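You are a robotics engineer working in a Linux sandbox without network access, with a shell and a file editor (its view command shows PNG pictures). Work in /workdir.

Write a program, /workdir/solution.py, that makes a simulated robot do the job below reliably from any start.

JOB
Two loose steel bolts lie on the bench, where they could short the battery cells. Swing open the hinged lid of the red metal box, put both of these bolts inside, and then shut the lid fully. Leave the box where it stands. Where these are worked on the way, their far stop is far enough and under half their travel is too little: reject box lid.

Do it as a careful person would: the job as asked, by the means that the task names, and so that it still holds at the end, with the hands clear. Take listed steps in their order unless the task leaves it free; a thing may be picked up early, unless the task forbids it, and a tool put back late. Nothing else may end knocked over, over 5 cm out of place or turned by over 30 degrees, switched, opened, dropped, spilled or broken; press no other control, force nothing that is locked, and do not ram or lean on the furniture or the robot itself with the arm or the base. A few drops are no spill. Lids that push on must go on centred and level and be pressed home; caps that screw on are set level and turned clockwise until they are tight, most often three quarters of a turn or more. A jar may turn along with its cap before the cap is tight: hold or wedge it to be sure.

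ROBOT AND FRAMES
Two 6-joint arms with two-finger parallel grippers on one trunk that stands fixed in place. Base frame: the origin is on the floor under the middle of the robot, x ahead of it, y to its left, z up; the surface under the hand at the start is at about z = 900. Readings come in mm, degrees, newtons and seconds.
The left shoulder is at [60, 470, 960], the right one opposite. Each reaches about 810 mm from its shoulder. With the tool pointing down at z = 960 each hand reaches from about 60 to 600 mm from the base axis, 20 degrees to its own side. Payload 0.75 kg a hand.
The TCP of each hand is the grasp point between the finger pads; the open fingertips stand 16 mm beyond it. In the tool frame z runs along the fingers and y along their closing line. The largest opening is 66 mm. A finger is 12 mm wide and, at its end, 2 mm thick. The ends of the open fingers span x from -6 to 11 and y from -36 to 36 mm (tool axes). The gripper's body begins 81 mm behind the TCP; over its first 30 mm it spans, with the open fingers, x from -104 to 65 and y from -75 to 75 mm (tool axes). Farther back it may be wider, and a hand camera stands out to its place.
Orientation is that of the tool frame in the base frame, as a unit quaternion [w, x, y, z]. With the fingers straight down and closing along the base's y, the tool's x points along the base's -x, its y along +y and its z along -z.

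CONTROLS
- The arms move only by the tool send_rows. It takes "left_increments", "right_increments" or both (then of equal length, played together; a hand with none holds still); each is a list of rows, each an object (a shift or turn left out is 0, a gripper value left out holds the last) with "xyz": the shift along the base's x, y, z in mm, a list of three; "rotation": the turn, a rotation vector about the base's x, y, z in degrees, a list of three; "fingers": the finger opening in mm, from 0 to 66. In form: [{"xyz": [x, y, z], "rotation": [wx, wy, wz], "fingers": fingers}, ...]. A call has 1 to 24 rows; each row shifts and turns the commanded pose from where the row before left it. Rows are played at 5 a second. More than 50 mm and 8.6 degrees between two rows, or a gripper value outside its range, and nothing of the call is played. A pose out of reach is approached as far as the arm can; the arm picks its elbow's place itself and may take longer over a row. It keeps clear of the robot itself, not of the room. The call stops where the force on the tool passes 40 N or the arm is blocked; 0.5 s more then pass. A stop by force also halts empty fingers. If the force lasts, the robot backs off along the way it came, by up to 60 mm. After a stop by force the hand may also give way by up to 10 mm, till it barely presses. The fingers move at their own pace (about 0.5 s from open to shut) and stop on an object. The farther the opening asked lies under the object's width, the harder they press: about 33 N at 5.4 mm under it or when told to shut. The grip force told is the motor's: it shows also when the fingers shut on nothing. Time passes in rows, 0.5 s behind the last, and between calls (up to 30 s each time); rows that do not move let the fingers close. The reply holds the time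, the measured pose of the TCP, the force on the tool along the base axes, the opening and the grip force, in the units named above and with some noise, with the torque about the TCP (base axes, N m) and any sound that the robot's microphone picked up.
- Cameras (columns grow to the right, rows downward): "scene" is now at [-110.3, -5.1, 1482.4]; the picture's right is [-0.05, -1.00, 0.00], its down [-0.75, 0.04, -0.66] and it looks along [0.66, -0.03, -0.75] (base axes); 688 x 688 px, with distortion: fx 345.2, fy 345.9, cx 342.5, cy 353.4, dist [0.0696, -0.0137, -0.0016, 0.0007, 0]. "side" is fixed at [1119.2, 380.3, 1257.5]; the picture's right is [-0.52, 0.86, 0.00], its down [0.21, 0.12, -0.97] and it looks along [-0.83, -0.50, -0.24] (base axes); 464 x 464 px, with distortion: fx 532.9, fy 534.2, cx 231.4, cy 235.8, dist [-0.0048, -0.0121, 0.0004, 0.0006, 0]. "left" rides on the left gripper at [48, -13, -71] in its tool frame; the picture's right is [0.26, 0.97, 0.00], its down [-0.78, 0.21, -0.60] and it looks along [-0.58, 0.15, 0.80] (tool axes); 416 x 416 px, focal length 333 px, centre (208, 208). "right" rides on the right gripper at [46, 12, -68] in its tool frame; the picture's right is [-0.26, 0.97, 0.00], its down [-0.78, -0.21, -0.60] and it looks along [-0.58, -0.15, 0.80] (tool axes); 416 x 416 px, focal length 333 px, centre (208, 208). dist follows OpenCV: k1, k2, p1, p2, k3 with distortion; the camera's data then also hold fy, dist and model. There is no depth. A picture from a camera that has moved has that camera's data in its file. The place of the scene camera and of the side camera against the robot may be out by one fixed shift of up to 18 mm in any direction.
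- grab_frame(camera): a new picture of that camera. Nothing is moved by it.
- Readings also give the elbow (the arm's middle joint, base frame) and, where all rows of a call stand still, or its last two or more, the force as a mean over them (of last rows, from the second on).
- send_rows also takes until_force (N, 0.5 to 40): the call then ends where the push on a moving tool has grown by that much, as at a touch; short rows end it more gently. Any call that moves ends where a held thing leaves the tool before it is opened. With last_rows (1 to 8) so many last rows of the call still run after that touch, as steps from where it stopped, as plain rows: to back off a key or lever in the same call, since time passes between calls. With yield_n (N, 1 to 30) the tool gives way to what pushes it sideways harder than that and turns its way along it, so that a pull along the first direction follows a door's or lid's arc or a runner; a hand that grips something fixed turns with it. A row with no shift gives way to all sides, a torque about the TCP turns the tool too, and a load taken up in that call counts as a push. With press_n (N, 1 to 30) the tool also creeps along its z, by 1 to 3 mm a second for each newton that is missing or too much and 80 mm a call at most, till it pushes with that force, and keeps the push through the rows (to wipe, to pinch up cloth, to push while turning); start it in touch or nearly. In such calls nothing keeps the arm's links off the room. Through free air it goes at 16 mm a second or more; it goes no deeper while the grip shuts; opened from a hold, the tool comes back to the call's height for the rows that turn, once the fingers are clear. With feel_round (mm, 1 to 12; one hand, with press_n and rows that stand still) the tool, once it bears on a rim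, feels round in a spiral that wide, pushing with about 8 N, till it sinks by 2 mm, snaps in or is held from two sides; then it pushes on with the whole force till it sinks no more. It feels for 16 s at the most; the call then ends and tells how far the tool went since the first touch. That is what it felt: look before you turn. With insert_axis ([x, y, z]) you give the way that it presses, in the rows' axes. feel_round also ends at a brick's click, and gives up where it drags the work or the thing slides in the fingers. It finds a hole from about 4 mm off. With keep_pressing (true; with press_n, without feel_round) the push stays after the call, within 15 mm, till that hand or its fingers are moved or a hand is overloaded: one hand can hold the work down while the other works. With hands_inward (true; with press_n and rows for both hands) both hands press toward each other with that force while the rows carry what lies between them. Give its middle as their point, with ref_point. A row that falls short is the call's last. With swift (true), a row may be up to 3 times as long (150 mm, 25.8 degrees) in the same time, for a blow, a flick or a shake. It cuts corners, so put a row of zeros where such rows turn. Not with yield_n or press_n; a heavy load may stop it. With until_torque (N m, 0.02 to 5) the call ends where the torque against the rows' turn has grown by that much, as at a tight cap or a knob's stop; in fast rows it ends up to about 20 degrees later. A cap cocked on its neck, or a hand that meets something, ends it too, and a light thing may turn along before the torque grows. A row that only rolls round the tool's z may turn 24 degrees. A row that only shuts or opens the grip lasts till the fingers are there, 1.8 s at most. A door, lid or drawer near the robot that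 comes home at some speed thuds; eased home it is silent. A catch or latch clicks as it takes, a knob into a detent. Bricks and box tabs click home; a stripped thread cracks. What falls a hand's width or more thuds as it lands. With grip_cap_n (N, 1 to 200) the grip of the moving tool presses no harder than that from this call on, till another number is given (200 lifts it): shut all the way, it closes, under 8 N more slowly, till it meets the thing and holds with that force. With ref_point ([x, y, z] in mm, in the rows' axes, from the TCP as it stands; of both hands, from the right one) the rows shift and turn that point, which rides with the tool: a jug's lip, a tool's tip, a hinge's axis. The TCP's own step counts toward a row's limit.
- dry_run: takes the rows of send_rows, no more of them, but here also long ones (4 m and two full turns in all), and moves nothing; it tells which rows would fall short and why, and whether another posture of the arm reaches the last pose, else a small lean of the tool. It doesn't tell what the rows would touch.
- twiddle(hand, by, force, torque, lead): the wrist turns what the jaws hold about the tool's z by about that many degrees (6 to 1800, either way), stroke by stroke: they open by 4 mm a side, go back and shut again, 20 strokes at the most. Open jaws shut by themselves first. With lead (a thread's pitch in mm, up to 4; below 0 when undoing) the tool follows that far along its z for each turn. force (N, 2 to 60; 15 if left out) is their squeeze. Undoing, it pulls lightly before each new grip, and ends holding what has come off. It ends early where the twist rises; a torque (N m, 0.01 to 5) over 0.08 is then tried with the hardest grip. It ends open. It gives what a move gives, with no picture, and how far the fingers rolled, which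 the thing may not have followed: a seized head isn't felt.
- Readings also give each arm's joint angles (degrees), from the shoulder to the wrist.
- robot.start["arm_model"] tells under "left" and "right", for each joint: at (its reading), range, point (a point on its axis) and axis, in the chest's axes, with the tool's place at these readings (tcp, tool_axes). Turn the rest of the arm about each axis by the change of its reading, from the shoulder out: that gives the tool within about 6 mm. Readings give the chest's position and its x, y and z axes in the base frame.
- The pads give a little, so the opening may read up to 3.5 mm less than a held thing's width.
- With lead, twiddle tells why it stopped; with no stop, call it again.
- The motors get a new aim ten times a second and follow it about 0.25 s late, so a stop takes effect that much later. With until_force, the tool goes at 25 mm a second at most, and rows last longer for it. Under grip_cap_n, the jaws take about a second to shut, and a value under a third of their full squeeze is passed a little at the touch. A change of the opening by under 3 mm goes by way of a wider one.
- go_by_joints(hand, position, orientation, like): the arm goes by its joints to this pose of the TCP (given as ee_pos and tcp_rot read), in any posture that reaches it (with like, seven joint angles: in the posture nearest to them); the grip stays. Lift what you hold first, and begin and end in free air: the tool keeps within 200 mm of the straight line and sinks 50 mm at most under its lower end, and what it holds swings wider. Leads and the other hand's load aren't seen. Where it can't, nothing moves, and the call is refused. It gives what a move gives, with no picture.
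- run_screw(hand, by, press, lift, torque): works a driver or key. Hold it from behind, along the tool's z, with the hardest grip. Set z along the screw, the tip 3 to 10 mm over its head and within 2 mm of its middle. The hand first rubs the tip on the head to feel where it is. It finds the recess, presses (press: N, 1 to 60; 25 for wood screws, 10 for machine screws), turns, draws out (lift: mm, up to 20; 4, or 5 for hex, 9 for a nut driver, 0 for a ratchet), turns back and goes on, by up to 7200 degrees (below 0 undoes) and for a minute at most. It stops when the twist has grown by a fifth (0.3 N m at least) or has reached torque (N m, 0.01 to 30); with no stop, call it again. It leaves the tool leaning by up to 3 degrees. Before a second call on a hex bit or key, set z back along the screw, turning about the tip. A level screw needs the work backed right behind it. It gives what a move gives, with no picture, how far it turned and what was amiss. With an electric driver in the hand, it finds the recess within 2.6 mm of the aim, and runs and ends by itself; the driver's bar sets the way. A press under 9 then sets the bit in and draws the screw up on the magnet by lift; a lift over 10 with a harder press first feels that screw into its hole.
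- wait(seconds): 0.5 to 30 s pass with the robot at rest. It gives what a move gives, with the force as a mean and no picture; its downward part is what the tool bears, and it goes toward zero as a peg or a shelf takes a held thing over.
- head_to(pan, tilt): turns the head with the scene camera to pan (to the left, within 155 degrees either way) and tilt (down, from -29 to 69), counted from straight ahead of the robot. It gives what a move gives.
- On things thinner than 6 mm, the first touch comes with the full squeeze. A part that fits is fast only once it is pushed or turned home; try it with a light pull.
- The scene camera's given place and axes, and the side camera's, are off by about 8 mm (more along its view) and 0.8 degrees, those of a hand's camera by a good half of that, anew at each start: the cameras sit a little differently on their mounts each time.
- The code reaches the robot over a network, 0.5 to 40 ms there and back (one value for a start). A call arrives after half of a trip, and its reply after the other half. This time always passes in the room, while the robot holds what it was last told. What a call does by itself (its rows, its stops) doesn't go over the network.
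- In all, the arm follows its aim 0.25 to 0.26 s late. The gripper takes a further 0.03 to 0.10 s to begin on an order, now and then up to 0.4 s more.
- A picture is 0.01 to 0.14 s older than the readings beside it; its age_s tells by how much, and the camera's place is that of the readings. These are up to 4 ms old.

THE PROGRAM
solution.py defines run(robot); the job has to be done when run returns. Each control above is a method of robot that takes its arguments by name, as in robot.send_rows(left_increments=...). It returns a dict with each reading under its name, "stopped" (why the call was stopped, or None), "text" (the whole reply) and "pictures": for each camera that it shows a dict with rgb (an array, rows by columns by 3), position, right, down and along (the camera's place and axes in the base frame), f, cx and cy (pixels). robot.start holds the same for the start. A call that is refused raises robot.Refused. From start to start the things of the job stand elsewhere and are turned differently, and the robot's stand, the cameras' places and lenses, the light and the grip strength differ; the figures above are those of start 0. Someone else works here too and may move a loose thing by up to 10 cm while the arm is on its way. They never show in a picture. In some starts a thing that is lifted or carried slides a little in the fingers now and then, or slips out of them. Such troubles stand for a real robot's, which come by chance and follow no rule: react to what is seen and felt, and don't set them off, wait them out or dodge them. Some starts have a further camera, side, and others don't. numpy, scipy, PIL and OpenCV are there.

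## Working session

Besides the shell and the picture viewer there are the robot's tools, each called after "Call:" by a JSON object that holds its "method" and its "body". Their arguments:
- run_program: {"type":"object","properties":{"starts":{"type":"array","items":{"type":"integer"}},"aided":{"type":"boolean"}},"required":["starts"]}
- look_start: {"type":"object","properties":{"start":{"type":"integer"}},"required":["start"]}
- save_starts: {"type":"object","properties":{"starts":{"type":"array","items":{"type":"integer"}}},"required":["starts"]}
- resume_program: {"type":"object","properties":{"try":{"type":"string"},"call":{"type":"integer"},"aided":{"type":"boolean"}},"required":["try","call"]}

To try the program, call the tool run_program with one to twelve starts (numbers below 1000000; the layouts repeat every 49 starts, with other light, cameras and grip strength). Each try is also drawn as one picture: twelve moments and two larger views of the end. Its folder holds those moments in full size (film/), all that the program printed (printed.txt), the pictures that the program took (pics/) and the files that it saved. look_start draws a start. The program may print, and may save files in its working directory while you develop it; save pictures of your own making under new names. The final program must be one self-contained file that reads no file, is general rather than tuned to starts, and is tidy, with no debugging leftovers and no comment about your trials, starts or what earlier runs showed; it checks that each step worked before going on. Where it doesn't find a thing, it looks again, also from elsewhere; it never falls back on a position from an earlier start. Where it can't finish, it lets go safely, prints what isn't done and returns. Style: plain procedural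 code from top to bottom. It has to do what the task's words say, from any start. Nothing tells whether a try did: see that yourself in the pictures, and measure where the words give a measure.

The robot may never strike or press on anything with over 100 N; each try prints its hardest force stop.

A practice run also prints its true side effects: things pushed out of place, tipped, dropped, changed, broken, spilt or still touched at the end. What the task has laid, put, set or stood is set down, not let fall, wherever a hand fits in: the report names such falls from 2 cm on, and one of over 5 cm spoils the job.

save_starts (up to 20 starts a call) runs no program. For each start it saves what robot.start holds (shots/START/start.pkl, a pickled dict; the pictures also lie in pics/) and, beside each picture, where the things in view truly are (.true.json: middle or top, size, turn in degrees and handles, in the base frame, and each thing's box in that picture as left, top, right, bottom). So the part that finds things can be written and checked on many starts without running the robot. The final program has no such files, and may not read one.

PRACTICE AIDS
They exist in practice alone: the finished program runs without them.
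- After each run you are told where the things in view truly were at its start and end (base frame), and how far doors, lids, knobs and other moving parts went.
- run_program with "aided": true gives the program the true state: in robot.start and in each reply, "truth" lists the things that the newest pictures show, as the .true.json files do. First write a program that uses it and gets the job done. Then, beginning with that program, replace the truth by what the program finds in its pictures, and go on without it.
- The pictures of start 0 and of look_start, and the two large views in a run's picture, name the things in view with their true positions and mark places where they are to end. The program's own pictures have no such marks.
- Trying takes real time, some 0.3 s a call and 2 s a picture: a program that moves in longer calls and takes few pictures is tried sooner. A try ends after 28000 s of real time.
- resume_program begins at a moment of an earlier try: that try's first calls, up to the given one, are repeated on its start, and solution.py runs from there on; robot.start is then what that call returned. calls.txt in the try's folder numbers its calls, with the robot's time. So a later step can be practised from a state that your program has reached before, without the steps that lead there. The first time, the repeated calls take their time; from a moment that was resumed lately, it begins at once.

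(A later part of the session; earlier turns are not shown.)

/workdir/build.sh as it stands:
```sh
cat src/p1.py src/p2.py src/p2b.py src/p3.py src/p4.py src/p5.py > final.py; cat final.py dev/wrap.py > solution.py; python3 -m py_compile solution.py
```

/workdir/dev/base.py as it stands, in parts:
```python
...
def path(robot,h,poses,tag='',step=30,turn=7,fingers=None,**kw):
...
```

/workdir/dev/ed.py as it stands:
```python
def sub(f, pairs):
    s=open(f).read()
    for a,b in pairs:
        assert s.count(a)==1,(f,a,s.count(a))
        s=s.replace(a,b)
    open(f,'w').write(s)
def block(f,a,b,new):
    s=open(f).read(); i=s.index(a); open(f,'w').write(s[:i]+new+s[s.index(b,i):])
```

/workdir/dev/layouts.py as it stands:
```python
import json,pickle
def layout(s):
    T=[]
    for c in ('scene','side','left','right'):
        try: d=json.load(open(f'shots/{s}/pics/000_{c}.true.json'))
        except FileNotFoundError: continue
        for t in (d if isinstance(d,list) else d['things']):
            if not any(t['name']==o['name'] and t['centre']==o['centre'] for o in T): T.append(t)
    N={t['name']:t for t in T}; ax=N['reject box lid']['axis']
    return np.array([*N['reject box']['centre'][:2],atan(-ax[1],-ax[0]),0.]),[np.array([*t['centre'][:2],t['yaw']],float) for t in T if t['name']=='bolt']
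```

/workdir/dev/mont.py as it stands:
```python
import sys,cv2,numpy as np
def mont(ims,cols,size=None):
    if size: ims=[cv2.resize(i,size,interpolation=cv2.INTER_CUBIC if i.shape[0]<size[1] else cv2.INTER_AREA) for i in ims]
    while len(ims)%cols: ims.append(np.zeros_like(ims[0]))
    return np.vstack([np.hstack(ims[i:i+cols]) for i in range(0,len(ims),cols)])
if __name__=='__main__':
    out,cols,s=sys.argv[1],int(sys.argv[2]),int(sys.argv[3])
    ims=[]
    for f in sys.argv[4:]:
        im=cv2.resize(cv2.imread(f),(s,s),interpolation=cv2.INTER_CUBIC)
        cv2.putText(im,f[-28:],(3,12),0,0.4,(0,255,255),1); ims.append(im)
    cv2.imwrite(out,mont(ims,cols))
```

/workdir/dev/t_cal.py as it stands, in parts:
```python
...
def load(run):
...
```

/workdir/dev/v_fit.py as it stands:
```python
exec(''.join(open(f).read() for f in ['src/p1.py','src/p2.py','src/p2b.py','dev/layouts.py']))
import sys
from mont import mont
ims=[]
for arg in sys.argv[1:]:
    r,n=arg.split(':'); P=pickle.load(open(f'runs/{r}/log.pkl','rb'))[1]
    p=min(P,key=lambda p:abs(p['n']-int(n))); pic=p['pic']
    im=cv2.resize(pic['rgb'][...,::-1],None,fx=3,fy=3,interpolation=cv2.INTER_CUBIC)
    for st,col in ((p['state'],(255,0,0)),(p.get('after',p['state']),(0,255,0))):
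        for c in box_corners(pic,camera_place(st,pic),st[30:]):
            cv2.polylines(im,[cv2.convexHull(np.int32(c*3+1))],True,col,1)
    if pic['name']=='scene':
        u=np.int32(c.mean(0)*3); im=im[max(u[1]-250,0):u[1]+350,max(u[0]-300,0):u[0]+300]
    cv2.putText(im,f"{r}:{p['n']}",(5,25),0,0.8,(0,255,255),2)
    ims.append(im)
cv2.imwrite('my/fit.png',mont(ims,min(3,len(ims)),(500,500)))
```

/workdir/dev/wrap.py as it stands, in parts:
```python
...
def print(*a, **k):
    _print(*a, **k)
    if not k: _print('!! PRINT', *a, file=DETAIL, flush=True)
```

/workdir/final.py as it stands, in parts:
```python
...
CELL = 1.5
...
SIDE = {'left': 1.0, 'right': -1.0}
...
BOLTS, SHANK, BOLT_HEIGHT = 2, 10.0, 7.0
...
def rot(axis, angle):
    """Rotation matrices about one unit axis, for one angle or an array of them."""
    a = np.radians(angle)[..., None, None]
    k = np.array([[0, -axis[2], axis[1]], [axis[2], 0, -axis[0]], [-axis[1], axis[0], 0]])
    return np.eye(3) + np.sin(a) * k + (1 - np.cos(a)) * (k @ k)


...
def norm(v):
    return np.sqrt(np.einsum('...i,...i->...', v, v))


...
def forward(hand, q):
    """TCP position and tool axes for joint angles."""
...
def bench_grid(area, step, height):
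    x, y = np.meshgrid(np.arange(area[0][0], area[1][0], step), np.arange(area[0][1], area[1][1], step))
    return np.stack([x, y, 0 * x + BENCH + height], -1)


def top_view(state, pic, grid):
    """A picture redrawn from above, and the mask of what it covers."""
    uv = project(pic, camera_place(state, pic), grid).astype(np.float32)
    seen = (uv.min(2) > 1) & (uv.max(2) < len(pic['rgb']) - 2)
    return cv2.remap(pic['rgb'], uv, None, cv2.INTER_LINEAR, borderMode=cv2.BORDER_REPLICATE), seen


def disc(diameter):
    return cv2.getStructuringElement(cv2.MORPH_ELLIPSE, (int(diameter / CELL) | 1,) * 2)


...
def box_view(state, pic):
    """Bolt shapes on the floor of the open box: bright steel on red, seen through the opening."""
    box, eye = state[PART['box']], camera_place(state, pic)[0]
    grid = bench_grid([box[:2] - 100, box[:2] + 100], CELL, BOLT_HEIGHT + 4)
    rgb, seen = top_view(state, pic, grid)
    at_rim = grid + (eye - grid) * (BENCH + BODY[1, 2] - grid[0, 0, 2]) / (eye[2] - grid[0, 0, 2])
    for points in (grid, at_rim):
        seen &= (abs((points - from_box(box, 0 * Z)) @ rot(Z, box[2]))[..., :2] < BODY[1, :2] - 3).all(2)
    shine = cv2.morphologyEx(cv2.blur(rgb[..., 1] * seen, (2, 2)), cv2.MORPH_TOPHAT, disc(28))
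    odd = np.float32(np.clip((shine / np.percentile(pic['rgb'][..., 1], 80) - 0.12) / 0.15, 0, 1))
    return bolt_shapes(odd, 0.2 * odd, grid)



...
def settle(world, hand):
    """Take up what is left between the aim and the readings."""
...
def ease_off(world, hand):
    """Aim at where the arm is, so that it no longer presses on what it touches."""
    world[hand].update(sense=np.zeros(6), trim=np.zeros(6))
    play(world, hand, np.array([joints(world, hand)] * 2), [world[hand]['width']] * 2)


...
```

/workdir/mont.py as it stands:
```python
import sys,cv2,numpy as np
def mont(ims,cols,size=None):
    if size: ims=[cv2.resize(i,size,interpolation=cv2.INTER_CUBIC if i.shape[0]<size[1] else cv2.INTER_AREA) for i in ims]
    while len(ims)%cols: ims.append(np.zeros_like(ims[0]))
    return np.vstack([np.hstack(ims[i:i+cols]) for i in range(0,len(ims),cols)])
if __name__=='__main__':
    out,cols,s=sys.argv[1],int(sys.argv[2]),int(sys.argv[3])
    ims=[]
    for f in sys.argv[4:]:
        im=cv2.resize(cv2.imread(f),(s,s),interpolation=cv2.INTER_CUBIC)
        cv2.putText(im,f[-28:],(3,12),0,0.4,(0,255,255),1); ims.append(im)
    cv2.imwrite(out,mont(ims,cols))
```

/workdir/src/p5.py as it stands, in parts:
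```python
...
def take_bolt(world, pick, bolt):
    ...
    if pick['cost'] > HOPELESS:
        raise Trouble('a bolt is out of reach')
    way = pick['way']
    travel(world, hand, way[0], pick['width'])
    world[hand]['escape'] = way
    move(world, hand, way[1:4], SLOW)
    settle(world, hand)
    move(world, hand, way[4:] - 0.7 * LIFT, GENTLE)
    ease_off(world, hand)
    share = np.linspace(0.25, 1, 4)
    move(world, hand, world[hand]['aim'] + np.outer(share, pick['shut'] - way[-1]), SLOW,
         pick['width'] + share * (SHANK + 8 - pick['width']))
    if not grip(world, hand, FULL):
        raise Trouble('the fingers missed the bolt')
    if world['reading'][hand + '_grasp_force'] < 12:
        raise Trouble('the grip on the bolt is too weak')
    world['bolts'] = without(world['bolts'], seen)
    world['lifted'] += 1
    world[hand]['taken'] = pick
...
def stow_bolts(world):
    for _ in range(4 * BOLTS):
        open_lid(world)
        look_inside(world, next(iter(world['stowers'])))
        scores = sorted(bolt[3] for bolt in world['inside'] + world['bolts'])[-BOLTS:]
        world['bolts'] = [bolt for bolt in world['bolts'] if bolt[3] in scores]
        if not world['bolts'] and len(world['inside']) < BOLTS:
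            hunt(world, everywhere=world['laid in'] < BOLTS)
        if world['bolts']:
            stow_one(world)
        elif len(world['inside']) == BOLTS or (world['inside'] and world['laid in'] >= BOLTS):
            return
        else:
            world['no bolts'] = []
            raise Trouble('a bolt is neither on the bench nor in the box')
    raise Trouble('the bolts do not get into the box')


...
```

```bash
cd /workdir && grep -B14 'no bolt lies' runs/016_start57/detail.txt | grep -v '^plan' | sed -E 's/ +/ /g; s/err\[[^]]*\] //; s/F\[[^]]*\] //' | cut -c1-220 | tail -6; grep '^bolts' runs/016_start57/detail.txt | sed -E 's/ +/ /g' | cut -c1-200; echo; grep -B12 'missed the bolt' runs/016_start69/detail.txt | sed -E 's/ +/ /g; s/q\[[^]]*\] //; s/F\[[^]]*\] //' | cut -c1-170
```

```text
inside left [(0.6, [370, 156, 318]), (0.58, [421, 111, 78]), (0.58, [397, 120, 72]), (0.15, [394, 159, 342])] lid105 olt[395, 118, 913]-106 box[402, 120, 930]169 olt[420, 111, 913]-100
 112 t308.7 l n11 p[ 581 96 1023] q[ 31 34 59 21 48 103] w63.4 g0.1 lid105 olt[395, 118, 913]-106 box[402, 120, 930]169 olt[420, 111, 913]-100
bolts left [(0.18, [621, 151, 264]), (-0.16, [549, 145, 288]), (-0.17, [696, 142, 264]), (-0.34, [708, 109, 174])] lid105 olt[395, 118, 913]-106 box[402, 120, 930]169 olt[420, 111, 913]-100
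 116 t318.4 l n35 p[ 589 112 1020] q[ 36 32 60 -7 46 -117] w63.4 g0.1 lid105 olt[395, 118, 913]-106 box[402, 120, 930]169 olt[420, 111, 913]-100
bolts left [] lid105 olt[395, 118, 913]-106 box[402, 120, 930]169 olt[420, 111, 913]-100
!! PRINT Trouble: no bolt lies where one was seen.
bolts scene [(0.93, [614, 162, 234]), (0.88, [362, 240, 168]), (0.31, [320, 144, 264]), (0.28, [779, 345, 180])] lid-0 olt[614, 146, 909]53 box[405, 121, 930]169 olt[364, 225, 909]-22
bolts scene [(0.94, [605, 147, 240]), (0.88, [356, 225, 162]), (0.28, [314, 132, 72]), (0.25, [746, 327, 12])] lid-0 olt[614, 146, 909]53 box[405, 121, 930]169 olt[364, 225, 909]-22
bolts scene [(0.93, [605, 147, 240]), (0.88, [356, 225, 168]), (0.33, [656, 42, 174]), (0.32, [344, 69, 168])] lid105 olt[614, 146, 909]53 box[404, 118, 930]169 olt[364, 225, 909]-22
bolts scene [(0.92, [608, 150, 234]), (0.86, [359, 225, 168]), (0.37, [653, 45, 174]), (0.34, [344, 69, 168])] lid105 olt[614, 146, 909]53 box[404, 118, 930]169 olt[364, 225, 909]-22
bolts left [(0.85, [360, 232, 150]), (0.19, [363, 193, 174]), (0.03, [417, 184, 180]), (0.02, [351, 226, 342])] lid105 olt[614, 146, 909]53 box[404, 118, 930]169 olt[364, 225, 909]-22
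bolts scene [(0.92, [608, 147, 240]), (0.64, [644, 45, 168]), (0.31, [311, 135, 264]), (0.27, [773, 330, 180])] lid105 olt[614, 146, 909]53 box[402, 120, 930]169 olt[420, 111, 913]-100
bolts left [(0.96, [609, 148, 234]), (-0.05, [549, 169, 348]), (-0.08, [609, 130, 240]), (-0.14, [588, 136, 150])] lid105 olt[614, 146, 909]53 box[402, 120, 930]169 olt[420, 111, 913]-100
bolts scene [(0.46, [647, 45, 174]), (0.34, [311, 135, 264]), (0.27, [773, 330, 180]), (0.23, [335, 69, 162])] lid105 olt[395, 118, 913]-106 box[402, 120, 930]169 olt[420, 111, 913]-100
bolts left [(0.18, [621, 151, 264]), (-0.16, [549, 145, 288]), (-0.17, [696, 142, 264]), (-0.34, [708, 109, 174])] lid105 olt[395, 118, 913]-106 box[402, 120, 930]169 olt[420, 111, 913]-100
bolts left [] lid105 olt[395, 118, 913]-106 box[402, 120, 930]169 olt[420, 111, 913]-100
bolts scene [(0.78, [641, 45, 168]), (0.31, [314, 138, 72]), (0.28, [776, 330, 180]), (0.25, [335, 69, 354])] lid105 olt[395, 118, 913]-106 box[402, 120, 930]169 olt[420, 111, 913]-100
bolts scene [(0.69, [641, 42, 348]), (0.29, [314, 138, 72]), (0.26, [776, 330, 180]), (0.23, [422, 51, 342])] lid105 olt[395, 118, 913]-106 box[402, 120, 930]169 olt[420, 111, 913]-100
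bolts scene [(0.25, [773, 327, 180]), (0.22, [311, 138, 264]), (0.19, [239, -219, 84]), (0.14, [722, -273, 174])] lid-0 olt[393, 112, 913]-106 box[399, 114, 930]169 olt[418, 105, 913]-100

 107 t293.1 r n10 p[ 460 -28 1012] err[1.8 2.9 -0.8] w65.8 g0.0 lid105 olt[468, 0, 908]-57t60 box[560, -119, 930]-162 olt[573, -106, 913]133
bolts right [(0.87, [474, 4, 120]), (0.4, [462, 1, 120]), (0.23, [501, -71, 30]), (0.02, [483, 10, 120])] lid105 olt[468, 0, 908]-57t60 box[560, -119, 930]-162 olt[573, -
plan_pick right 3.2 21 0.1s
 110 t296.5 r n7 p[479 -5 992] err[3.5 1.9 -1.9] w47.9 g0.0 lid105 olt[468, 0, 908]-57t60 box[560, -119, 930]-162 olt[573, -106, 913]133
 111 t298.8 r n9 p[480 -1 935] err[3.5 4.3 1.7] w47.9 g0.0 lid105 olt[468, 0, 908]-57t60 box[560, -119, 930]-162 olt[573, -106, 913]133
 112 t299.9 r n3 p[477 -4 930] err[0.2 1.4 -4.0] w47.9 g0.0 lid105 olt[468, 0, 908]-57t60 box[560, -119, 930]-162 olt[573, -106, 913]133
 113 t301.1 r n3 p[477 -4 930] err[0.4 1.6 -3.8] w47.9 g0.1 lid105 olt[468, 0, 908]-57t60 box[560, -119, 930]-162 olt[573, -106, 913]133
 114 t302.2 r n3 p[478 -3 933] err[1.8 2.8 -0.7] w47.9 g0.1 lid105 olt[468, 0, 908]-57t60 box[560, -119, 930]-162 olt[573, -106, 913]133
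 115 t303.9 r n6 p[477 -3 923] err[2.0 3.3 9.9] w48.0 g0.3 lid105 olt[468, 0, 908]-57t60 box[560, -119, 930]-162 olt[573, -106, 913]133
 116 t304.9 r n2 p[481 1 931] err[3.2 3.6 8.4] w47.9 g0.1 lid105 olt[468, 0, 908]-57t60 box[560, -119, 930]-162 olt[573, -106, 913]133
 117 t306.4 r n5 p[481 0 927] err[3.0 2.6 8.5] w18.3 g0.4 lid105 olt[475, 3, 908]-54t60 box[560, -119, 930]-162 olt[573, -106, 913]133
 118 t308.3 r n6 p[481 0 928] err[3.3 2.6 9.4] w0.0 g23.1 lid105 olt[478, 6, 908]-54t60 box[560, -119, 930]-162 olt[573, -106, 913]133
!! PRINT Trouble: the fingers missed the bolt.
```

```bash
cd /workdir && cat > dev/t_bias.py <<'E'
exec(open('final.py').read())
import pickle,sys,glob
np.set_printoptions(suppress=True,linewidth=220,formatter={'float':lambda x:f'{x:5.2f}'})
for r in sorted(sum((glob.glob(f'runs/{a}*/log.pkl') for a in sys.argv[1:]),[])):
    L=pickle.load(open(r,'rb'))[0]; s=r.split('/')[1][9:]
    for h in SIDE:
        E=[l for l in L if l['h']==h and not l['stop'] and len(l['path'])>=7 and len(l['path'])<45 and forward(h,l['aim'])[0][2]>935]
        R=np.array([l['q']-l['aim']-l['trim'] for l in E]); far=np.array([l['aim'][1]>10 for l in E])
        ease=[(forward(h,l['q'])[0]-forward(h,l['aim'])[0])[2] for l in L if l['h']==h and len(l['path'])==2 and not l['sense'].any()]
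        print(s,h[0],'home',np.median(R[~far],0)[[1,2,4]],'far',np.median(R[far],0)[[1,2,4]],'sd',R[far].std(0)[[1,2,4]],'ease',np.round(ease).astype(int))
E
python3 dev/t_bias.py 016 013_start12 013_start34; python3 dev/v_fit.py 016_start57:110 016_start57:121
```

```text
12 l home [-0.60  0.48 -0.08] far [-0.47  0.50 -0.18] sd [ 0.32  0.56  0.42] ease [0 0]
12 r home [-0.20  0.18 -0.18] far [ 0.12 -0.06  0.12] sd [ 0.25  0.48  0.37] ease []
34 l home [-0.05  0.23 -0.63] far [ 0.09 -0.26 -0.04] sd [ 0.49  0.65  0.26] ease [1]
34 r home [ 0.05 -0.10  0.02] far [ 0.11 -0.11 -0.07] sd [ 0.26  0.45  0.34] ease [4 0 0]
50 l home [-0.12 -0.27  0.22] far [-0.02 -0.26  0.16] sd [ 0.24  0.37  0.30] ease [0 0]
50 r home [-0.13 -0.03 -0.18] far [-0.10  0.26 -0.08] sd [ 0.27  0.38  0.25] ease [0]
51 l home [-0.20  0.05  0.02] far [ 0.09 -0.06  0.13] sd [ 0.29  0.47  0.39] ease [1 1 0]
51 r home [-0.20  0.08 -0.28] far [ 0.12 -0.09  0.14] sd [ 0.04  0.11  0.09] ease []
53 l home [ 0.15 -0.08 -0.19] far [-0.24  0.35  0.03] sd [ 0.32  0.61  0.32] ease [0 3]
53 r home [ 0.25 -0.24  0.14] far [ 0.11 -0.02  0.04] sd [ 0.19  0.22  0.14] ease []
55 l home [-0.50  0.38 -0.38] far [ 0.08 -0.09 -0.10] sd [ 0.25  0.41  0.24] ease [0]
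55 r home [ 0.15 -0.32 -0.25] far [ 0.26 -0.13 -0.14] sd [ 0.30  0.60  0.42] ease [5 0]
57 l home [-0.10 -0.02 -0.08] far [ 0.14 -0.28  0.16] sd [ 0.22  0.28  0.22] ease [0 3]
57 r home [ 0.20 -0.22 -0.08] far [ 0.09 -0.06  0.07] sd [ 0.26  0.21  0.24] ease []
62 l home [ 0.20 -0.22  0.07] far [ 0.23 -0.29  0.16] sd [ 0.34  0.66  0.53] ease [0 0]
62 r home [-0.10 -0.22  0.02] far [-0.09  0.10 -0.20] sd [ 0.22  0.37  0.29] ease []
67 l home [-0.00 -0.02 -0.08] far [ 0.06 -0.10 -0.15] sd [ 0.19  0.42  0.39] ease []
67 r home [-0.40 -0.02 -0.08] far [-0.08  0.11  0.06] sd [ 0.18  0.33  0.27] ease [3 0]
68 l home [-0.09  0.05 -0.19] far [-0.15  0.31 -0.08] sd [ 0.36  0.49  0.42] ease [0 0 0]
68 r home [ 0.27  0.39 -0.48] far [ 0.09  0.96 -0.52] sd [ 0.31  0.69  0.53] ease []
69 l home [-0.35  0.03 -0.13] far [-0.04 -0.05  0.15] sd [ 0.16  0.32  0.23] ease [2]
69 r home [ 0.20  0.28 -0.48] far [ 0.48 -0.41 -0.08] sd [ 0.38  0.44  0.36] ease [ 1  8 10]
```

View /workdir/my/fit.png

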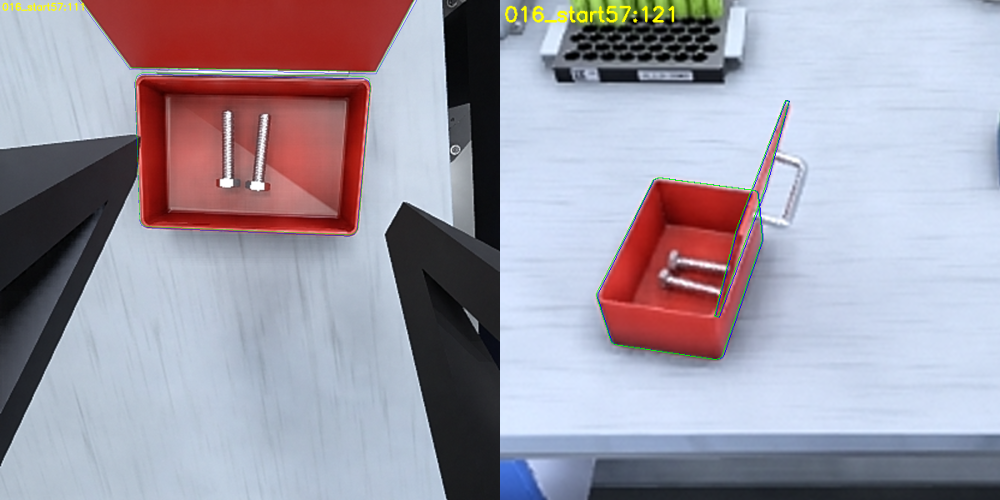

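```bash
cd /workdir && cat > dev/t_in.py <<'E'
exec(open('final.py').read())
import pickle,sys,glob
T=[];F=[]
for r in sorted(sum((glob.glob(f'runs/{a}*/log.pkl') for a in sys.argv[1:]),[])):
    for p in pickle.load(open(r,'rb'))[1]:
        if 'look_inside' not in p['by'] or 'after' not in p or not p['truth']: continue
        st=p['after']; box=[t for t in p['truth'] if t['name']=='reject box'][0]['centre']
        B=[np.array(t['centre'][:2])-box[:2]+st[30:32] for t in p['truth'] if t['name']=='bolt']
        B=[b for b in B if (abs((b-st[30:32])@rot(Z,st[32])[:2,:2])<[73,48]).all()]
        found=box_view(st,p['pic']); tag=f"{r.split('/')[1][:3]}_{r.split('/')[1][9:]}:{p['n']}"
        for b in B:
            c=[i for i,f in enumerate(found) if norm(f[:2]-b)<14]
            T.append((round(float(found.pop(c[0])[3]),2) if c else 0,tag))
        F+=[(round(float(f[3]),2),tag,len(B)) for f in found]
print(len(T),sorted(T)[:10]); print(sorted(F)[::-1][:10])
E
python3 dev/t_in.py 011 013 016; python3 - <<'E'
exec(open('dev/ed.py').read())
sub('src/p2b.py',[("    shine = cv2.morphologyEx(cv2.blur(rgb[..., 1] * seen, (2, 2)), cv2.MORPH_TOPHAT, disc(28))\n",
"""    light = cv2.blur(np.float32(rgb[..., 1]), (2, 2))
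    shine = (light - cv2.dilate(cv2.erode(np.where(seen, light, 255), disc(28)) * seen, disc(28))) * seen
""")])
sub('src/p5.py',[("    ease_off(world, hand)\n","    ease_off(world, hand)\n    settle(world, hand)\n"),
("        if not world['bolts'] and len(world['inside']) < BOLTS:\n","        if not world['bolts'] and min(len(world['inside']), world['laid in']) < BOLTS:\n")])
E
bash build.sh; python3 dev/t_in.py 011 013 016
```

```text
130 [(0, '011_10:202'), (0, '011_10:205'), (0, '011_10:208'), (0, '011_11:115'), (0, '011_11:145'), (0, '011_14:112'), (0, '011_14:129'), (0, '011_15:124'), (0, '011_15:153'), (0, '011_15:153')]
[(0.75, '016_53:118', 2), (0.74, '011_15:153', 2), (0.72, '016_53:114', 2), (0.68, '016_50:123', 2), (0.67, '016_53:83', 1), (0.66, '011_14:112', 1), (0.65, '013_38:184', 2), (0.65, '011_11:115', 1), (0.64, '016_57:86', 1), (0.63, '013_39:168', 2)]
130 [(0, '011_10:202'), (0, '011_10:205'), (0, '011_10:208'), (0, '011_11:115'), (0, '011_11:145'), (0, '011_14:112'), (0, '011_14:129'), (0, '011_15:124'), (0, '013_12:127'), (0, '013_38:184')]
[(0.75, '016_53:118', 2), (0.7, '016_53:114', 2), (0.68, '016_50:123', 2), (0.67, '016_53:83', 1), (0.66, '011_14:112', 1), (0.65, '013_38:184', 2), (0.65, '011_11:115', 1), (0.64, '016_57:86', 1), (0.63, '013_39:168', 2), (0.63, '011_11:145', 2)]
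```

```bash
cd /workdir && cat > dev/v_in.py <<'E'
exec(open('final.py').read())
import pickle,sys
from mont import mont
ims=[]
for arg in sys.argv[1:]:
    r,n=arg.split(':'); P=pickle.load(open(f"runs/{r.replace('_','_start')}/log.pkl",'rb'))[1]
    p=min(P,key=lambda p:abs(p['n']-int(n))); st=p['after']; box=st[30:]
    grid=bench_grid([box[:2]-100,box[:2]+100],0.8,BOLT_HEIGHT+4); im=top_view(st,p['pic'],grid)[0][...,::-1].copy()
    for b in box_view(st,p['pic']):
        if b[3]>0.3:
            c=(b[:2]-box[:2]+100)/0.8; d=rot(Z,b[2])[:2,0]*30
            cv2.line(im,np.int32(c-d),np.int32(c+d),(0,255,0),1); cv2.putText(im,f'{b[3]:.2f}',np.int32(c+d),0,0.4,(0,255,255),1)
    cv2.putText(im,arg,(2,12),0,0.45,(255,0,0),1); ims.append(im)
cv2.imwrite('my/in.png',mont(ims,4))
E
python3 dev/v_in.py 011_10:202 011_11:115 011_14:112 016_53:118 016_50:123 016_53:83 013_38:184 016_57:86
```

```text
(no output)
```

View /workdir/my/in.png

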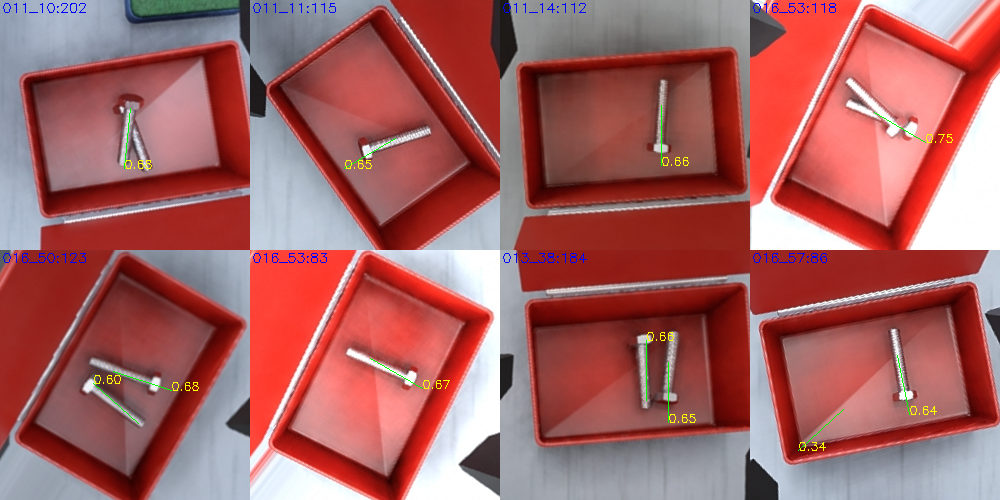

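```bash
cd /workdir && cat > /tmp/v.py <<'E'
exec(open('final.py').read())
import pickle,sys
sys.path.insert(0,'.')
from mont import mont
ims=[]
_b=bolt_shapes
def bolt_shapes(odd,around,grid):
    r=_b(odd,around,grid); im=cv2.resize(cv2.cvtColor(np.uint8(odd*255),cv2.COLOR_GRAY2BGR),None,fx=2,fy=2)
    c=(r[0][:2]-grid[0,0,:2])/CELL*2; cv2.circle(im,np.int32(c),3,(0,0,255),-1); ims.append(im); print(np.round(r[:2],2).tolist()); return r
for arg in sys.argv[1:]:
    r,n=arg.split(':'); P=pickle.load(open(f"runs/{r.replace('_','_start')}/log.pkl",'rb'))[1]
    p=min(P,key=lambda p:abs(p['n']-int(n))); box_view(p['after'],p['pic'])
cv2.imwrite('my/in.png',mont(ims,3))
E
python3 /tmp/v.py 011_11:115 011_14:112 016_53:83
```

```text
[[550.93, -35.5, 150.0, 0.65], [589.93, -50.5, 348.0, 0.14]]
[[486.22, -116.8, 90.0, 0.66], [516.22, -161.8, 162.0, 0.1]]
[[371.61, -117.2, 30.0, 0.67], [332.61, -135.2, 30.0, 0.09]]
```

View /workdir/my/in.png

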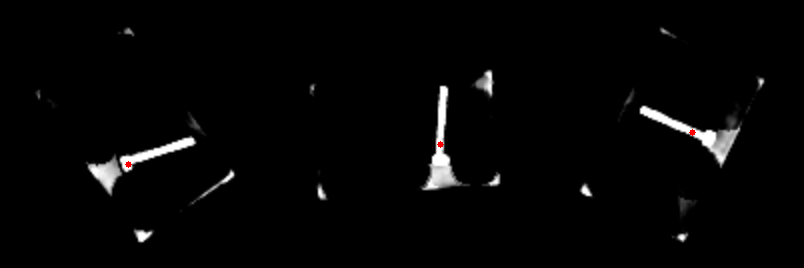

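```bash
cd /workdir && python3 - <<'E'
exec(open('dev/ed.py').read())
sub('src/p2b.py',[("""    light = cv2.blur(np.float32(rgb[..., 1]), (2, 2))
    shine = (light - cv2.dilate(cv2.erode(np.where(seen, light, 255), disc(28)) * seen, disc(28))) * seen
""","""    light = cv2.GaussianBlur(rgb[..., 1], (3, 3), 0.6)
    broad = cv2.dilate(cv2.erode(np.where(seen, light, np.uint8(255)), disc(28)) * seen, disc(28))
    shine = (np.float32(light) - np.maximum(broad, cv2.medianBlur(light, len(disc(52))))) * seen
""")])
E
bash build.sh; python3 dev/t_in.py 011 013 016
```

```text
130 [(0, '011_10:202'), (0, '011_10:205'), (0, '011_10:208'), (0, '011_44:121'), (0, '011_44:138'), (0, '011_44:92'), (0, '013_12:121'), (0, '013_12:124'), (0, '013_12:127'), (0, '016_53:111')]
[(0.39, '011_44:138', 1), (0.39, '011_44:121', 1), (0.38, '011_44:92', 1), (0.32, '011_7:85', 1), (0.31, '011_7:61', 0), (0.3, '011_7:134', 2), (0.3, '011_7:109', 1), (0.27, '016_68:58', 0), (0.27, '016_68:134', 2), (0.25, '016_68:82', 1)]
```

```bash
cd /workdir && sed -i 's/print(len(T),sorted(T)\[:10\])/print(len(T),[t for t in sorted(T) if t[0]<0.55])/' dev/t_in.py; python3 dev/t_in.py 011 013 016 | head -1; python3 dev/v_in.py 011_44:92 011_44:138 013_12:121 011_7:85
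```

```text
130 [(0, '011_10:202'), (0, '011_10:205'), (0, '011_10:208'), (0, '011_44:121'), (0, '011_44:138'), (0, '011_44:92'), (0, '013_12:121'), (0, '013_12:124'), (0, '013_12:127'), (0, '016_53:111'), (0, '016_53:114'), (0, '016_53:118'), (0.17, '013_34:172'), (0.2, '011_44:166'), (0.2, '016_55:143'), (0.21, '013_34:175'), (0.23, '016_55:140'), (0.24, '016_55:137'), (0.25, '011_22:162'), (0.26, '013_34:178'), (0.3, '011_10:205'), (0.33, '011_10:148'), (0.33, '011_10:177'), (0.34, '011_15:124'), (0.34, '011_15:153'), (0.35, '016_68:134'), (0.37, '011_10:208'), (0.37, '011_15:153'), (0.38, '011_10:202'), (0.39, '011_5:136'), (0.39, '011_5:136'), (0.39, '013_12:124'), (0.42, '011_44:166'), (0.42, '011_5:86'), (0.42, '013_21:173'), (0.42, '016_68:134'), (0.42, '016_68:82'), (0.43, '011_5:109'), (0.43, '013_21:106'), (0.43, '013_21:134'), (0.43, '016_68:103'), (0.45, '013_12:91'), (0.45, '013_34:149'), (0.45, '013_34:172'), (0.46, '011_14:153'), (0.46, '013_12:121'), (0.46, '016_67:113'), (0.47, '013_21:151'), (0.48, '011_14:84'), (0.49, '011_14:153'), (0.49, '013_34:175'), (0.49, '016_57:111'), (0.5, '013_39:168'), (0.5, '013_43:110'), (0.5, '016_57:124'), (0.5, '016_67:89'), (0.51, '011_14:129'), (0.51, '013_31:138'), (0.51, '013_34:122'), (0.51, '013_39:168'), (0.51, '013_43:110'), (0.51, '016_57:111'), (0.51, '016_57:124'), (0.52, '016_50:123'), (0.52, '016_51:127'), (0.53, '013_12:127'), (0.53, '013_43:84'), (0.53, '016_57:86'), (0.54, '011_14:112'), (0.54, '011_22:162'), (0.54, '016_51:103'), (0.54, '016_51:83'), (0.54, '016_62:110'), (0.54, '016_67:113')]
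```

View /workdir/my/in.png

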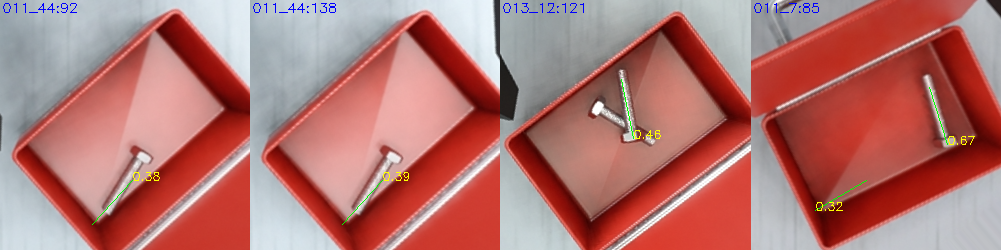

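```bash
cd /workdir && ls && cat src/p2b.py && cat dev/t_in.py
```

```text
__pycache__
build.sh
dev
final.py
ls_truth.py
mont.py
my
pics
runs
shots
solution.py
src
start0

def overlap(a, b):
    return np.count_nonzero(a & b) / max(np.count_nonzero(a | b), 1)


def red_at_handle(pic, red, mask, place, box):
    """How red the picture is where this box pose has its steel handle."""
    share = np.clip(cv2.erode(red, np.ones((3, 3))) / np.median(red[mask > 0]), 0, 1)
    return np.mean(sample(np.pad(share[1:-1, 1:-1], 1), project(pic, place, from_lid(box, BAR_POINTS, box[3]))))


def box_cover(pic, place, box):
    """The part of a picture that box and handle hide or blur."""
    handle = np.int32(np.clip(project(pic, place, from_lid(box, STEEL_POINTS, box[3])), -1e4, 1e4))
    return cv2.dilate(cv2.fillConvexPoly(box_mask(pic, place, box), cv2.convexHull(handle), 1), np.ones((3, 3)))


def red_patch(state, pic):
    """How red each pixel is, and the mask of the largest red patch over the bench."""
    red, mask = redness(pic)
    space = np.vstack([bench_grid(WORK_AREA, 20.0, z) for z in (0, 130)]).reshape(-1, 3)
    uv = project(pic, camera_place(state, pic), space)
    return red, largest_patch(mask * cv2.fillConvexPoly(0 * mask, cv2.convexHull(uv.astype(np.int32)), 1))


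def guess_box(state, pic):
    """The few rough box poses that best match the red patch, turned as the box was last seen, and that patch."""
    place = camera_place(state, pic)
    red, mask = red_patch(state, pic)
    if mask.sum() < 300:
        raise Trouble('no red box in sight')
    grid = bench_grid(WORK_AREA + [[-100], [200]], 4.0, 40).reshape(-1, 3)
    uv = project(pic, place, grid)
    under = lambda pixel: grid[norm(uv - pixel).argmin(), :2]
    middle, guesses = under(np.argwhere(mask).mean(0)[::-1]), []
    for yaw, angle in [(yaw, 0) for yaw in range(-90, 90, 10)] + [(yaw, OPEN) for yaw in range(-180, 180, 10)]:
        box = np.r_[middle, state[PART['box']][2] + yaw, angle]
        moments = cv2.moments(box_mask(pic, place, box))
        box[:2] += middle - under(np.array([moments['m10'], moments['m01']]) / max(moments['m00'], 1))
        guesses.append(box)
    return sorted(guesses, key=lambda box: -overlap(mask, box_mask(pic, place, box)))[:4], red, mask


def bench_grid(area, step, height):
    x, y = np.meshgrid(np.arange(area[0][0], area[1][0], step), np.arange(area[0][1], area[1][1], step))
    return np.stack([x, y, 0 * x + BENCH + height], -1)


def top_view(state, pic, grid):
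    """A picture redrawn from above, and the mask of what it covers."""
    uv = project(pic, camera_place(state, pic), grid).astype(np.float32)
    seen = (uv.min(2) > 1) & (uv.max(2) < len(pic['rgb']) - 2)
    return cv2.remap(pic['rgb'], uv, None, cv2.INTER_LINEAR, borderMode=cv2.BORDER_REPLICATE), seen


def disc(diameter):
    return cv2.getStructuringElement(cv2.MORPH_ELLIPSE, (int(diameter / CELL) | 1,) * 2)


def bar_means(image, cells, yaws, patches):
    """Means of a top view over patches of bars laid at these cells and yaws."""
    padded = np.pad(cv2.blur(np.float32(image), (3, 3)), 40, mode='edge')
    means = []
    for a0, a1, c0, c1 in patches:
        points = np.array(list(itertools.product(np.arange(a0, a1 + 1, 4.0), np.arange(c0, c1 + 1, 3.0), [0])))
        at = np.rint(points @ np.swapaxes(rot(Z, yaws), 1, 2) / CELL).astype(int) + 40
        means.append(padded[cells[:, :1, None] + at[..., 1], cells[:, 1:, None] + at[..., 0]].mean(-1))
    return np.array(means)


def bolt_shapes(odd, around, grid):
    """Bars of a bolt's size that are `odd` and have little `around` them, best first."""
    yaws, found, odd = np.arange(0, 180, 6.0), [], odd.copy()
    for _ in range(BOLTS + 2):
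        cells = 2 * np.argwhere(cv2.blur(odd, (5, 5))[::2, ::2] > 0.35)
        if not len(cells):
            break
        thirds = bar_means(odd, cells, yaws, THIRDS)
        beside = np.array([bar_means(around, cells, yaws + half, HALF_RING) for half in (0, 180)])
        crowded = 0.7 * beside.max((0, 1)) + beside.mean((0, 1)) + beside.min(0).max(0)
        score = (thirds.min(0) + thirds.mean(0) - crowded) / 2
        cell, yaw = np.unravel_index(score.argmax(), score.shape)
        centre, yaw = grid[tuple(cells[cell])], yaws[yaw]
        along, across, _ = np.moveaxis((grid - centre) @ rot(Z, yaw), -1, 0)
        weight = odd * (abs(along) < 36) * (abs(across) < 12)
        ears = [weight[(abs(along - end) < 6) & (abs(across) > 6)].sum() for end in (24, -24)]
        found.append(np.r_[centre[:2], yaw + 180 * (ears[1] > ears[0]), score.max()])
        odd[(abs(along) < 31) & (abs(across) < 8)] = 0
    return found


def bench_view(state, pic, area):
    """Bolt shapes on an area of the bench, and how far each cell of it is from anything but bare bench."""
    grid, place = bench_grid(area, CELL, BOLT_HEIGHT - 2), camera_place(state, pic)
    rgb, seen = top_view(state, pic, grid)
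    seen &= sample(box_cover(pic, place, state[PART['box']]), project(pic, place, grid)) == 0
    grey = rgb.astype(np.float32).mean(2)
    if seen.mean() < 0.05:
        return [], 0 * grey
    usual = np.median(rgb[seen & (grey >= np.median(grey[seen]))], 0)
    shade = cv2.blur(rgb, (3, 3)) / usual
    foreign = ~seen | (shade.mean(2) < 0.5) | (np.ptp(shade, axis=2) > 0.22)
    bulky = cv2.dilate(cv2.morphologyEx(np.uint8(foreign), cv2.MORPH_OPEN, disc(20)), disc(25))
    valid = cv2.dilate(bulky & foreign, disc(9)) == 0
    smooth = lambda image: cv2.GaussianBlur(np.float32(image), (0, 0), 10 / CELL)
    filled = np.where(valid, grey, (smooth(grey * valid) + 1e-3 * usual.mean()) / (smooth(valid) + 1e-3))
    ground = cv2.medianBlur(np.uint8(filled), int(45 / CELL) | 1) + np.float32(1)
    odd = cv2.morphologyEx(np.clip((abs(grey / ground - 1) - 0.03) / 0.12, 0, 1), cv2.MORPH_CLOSE, disc(7)) * valid
    clutter = ~valid & (cv2.erode(np.uint8(seen), disc(20)) > 0)
    bare = np.pad(np.uint8(valid & (cv2.blur(odd, (5, 5)) < 0.6) & (shade.mean(2) > 0.72)), 1)
    return bolt_shapes(odd, odd + 0.6 * clutter, grid), cv2.distanceTransform(bare, cv2.DIST_L2, 3)[1:-1, 1:-1] * CELL


def bench_top(room):
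    """Outline of the bench, 30 mm in from its edge: the hull of its large bare parts."""
    labels = cv2.connectedComponents(np.uint8(room > 30))[1]
    sizes = np.bincount(labels[labels > 0], minlength=1)
    cells = np.argwhere(sizes[labels] >= sizes.max() / 8)[:, ::-1]
    return cv2.convexHull(np.float32(cells * CELL + WORK_AREA[0]))


def box_view(state, pic):
    """Bolt shapes on the floor of the open box: bright steel on red, seen through the opening."""
    box, eye = state[PART['box']], camera_place(state, pic)[0]
    grid = bench_grid([box[:2] - 100, box[:2] + 100], CELL, BOLT_HEIGHT + 4)
    rgb, seen = top_view(state, pic, grid)
    at_rim = grid + (eye - grid) * (BENCH + BODY[1, 2] - grid[0, 0, 2]) / (eye[2] - grid[0, 0, 2])
    for points in (grid, at_rim):
        seen &= (abs((points - from_box(box, 0 * Z)) @ rot(Z, box[2]))[..., :2] < BODY[1, :2] - 3).all(2)
    light = cv2.GaussianBlur(rgb[..., 1], (3, 3), 0.6)
    broad = cv2.dilate(cv2.erode(np.where(seen, light, np.uint8(255)), disc(28)) * seen, disc(28))
    shine = (np.float32(light) - np.maximum(broad, cv2.medianBlur(light, len(disc(52))))) * seen
    odd = np.float32(np.clip((shine / np.percentile(pic['rgb'][..., 1], 80) - 0.12) / 0.15, 0, 1))
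    return bolt_shapes(odd, 0.2 * odd, grid)

exec(open('final.py').read())
import pickle,sys,glob
T=[];F=[]
for r in sorted(sum((glob.glob(f'runs/{a}*/log.pkl') for a in sys.argv[1:]),[])):
    for p in pickle.load(open(r,'rb'))[1]:
        if 'look_inside' not in p['by'] or 'after' not in p or not p['truth']: continue
        st=p['after']; box=[t for t in p['truth'] if t['name']=='reject box'][0]['centre']
        B=[np.array(t['centre'][:2])-box[:2]+st[30:32] for t in p['truth'] if t['name']=='bolt']
        B=[b for b in B if (abs((b-st[30:32])@rot(Z,st[32])[:2,:2])<[73,48]).all()]
        found=box_view(st,p['pic']); tag=f"{r.split('/')[1][:3]}_{r.split('/')[1][9:]}:{p['n']}"
        for b in B:
            c=[i for i,f in enumerate(found) if norm(f[:2]-b)<14]
            T.append((round(float(found.pop(c[0])[3]),2) if c else 0,tag))
        F+=[(round(float(f[3]),2),tag,len(B)) for f in found]
print(len(T),[t for t in sorted(T) if t[0]<0.55]); print(sorted(F)[::-1][:10])
```

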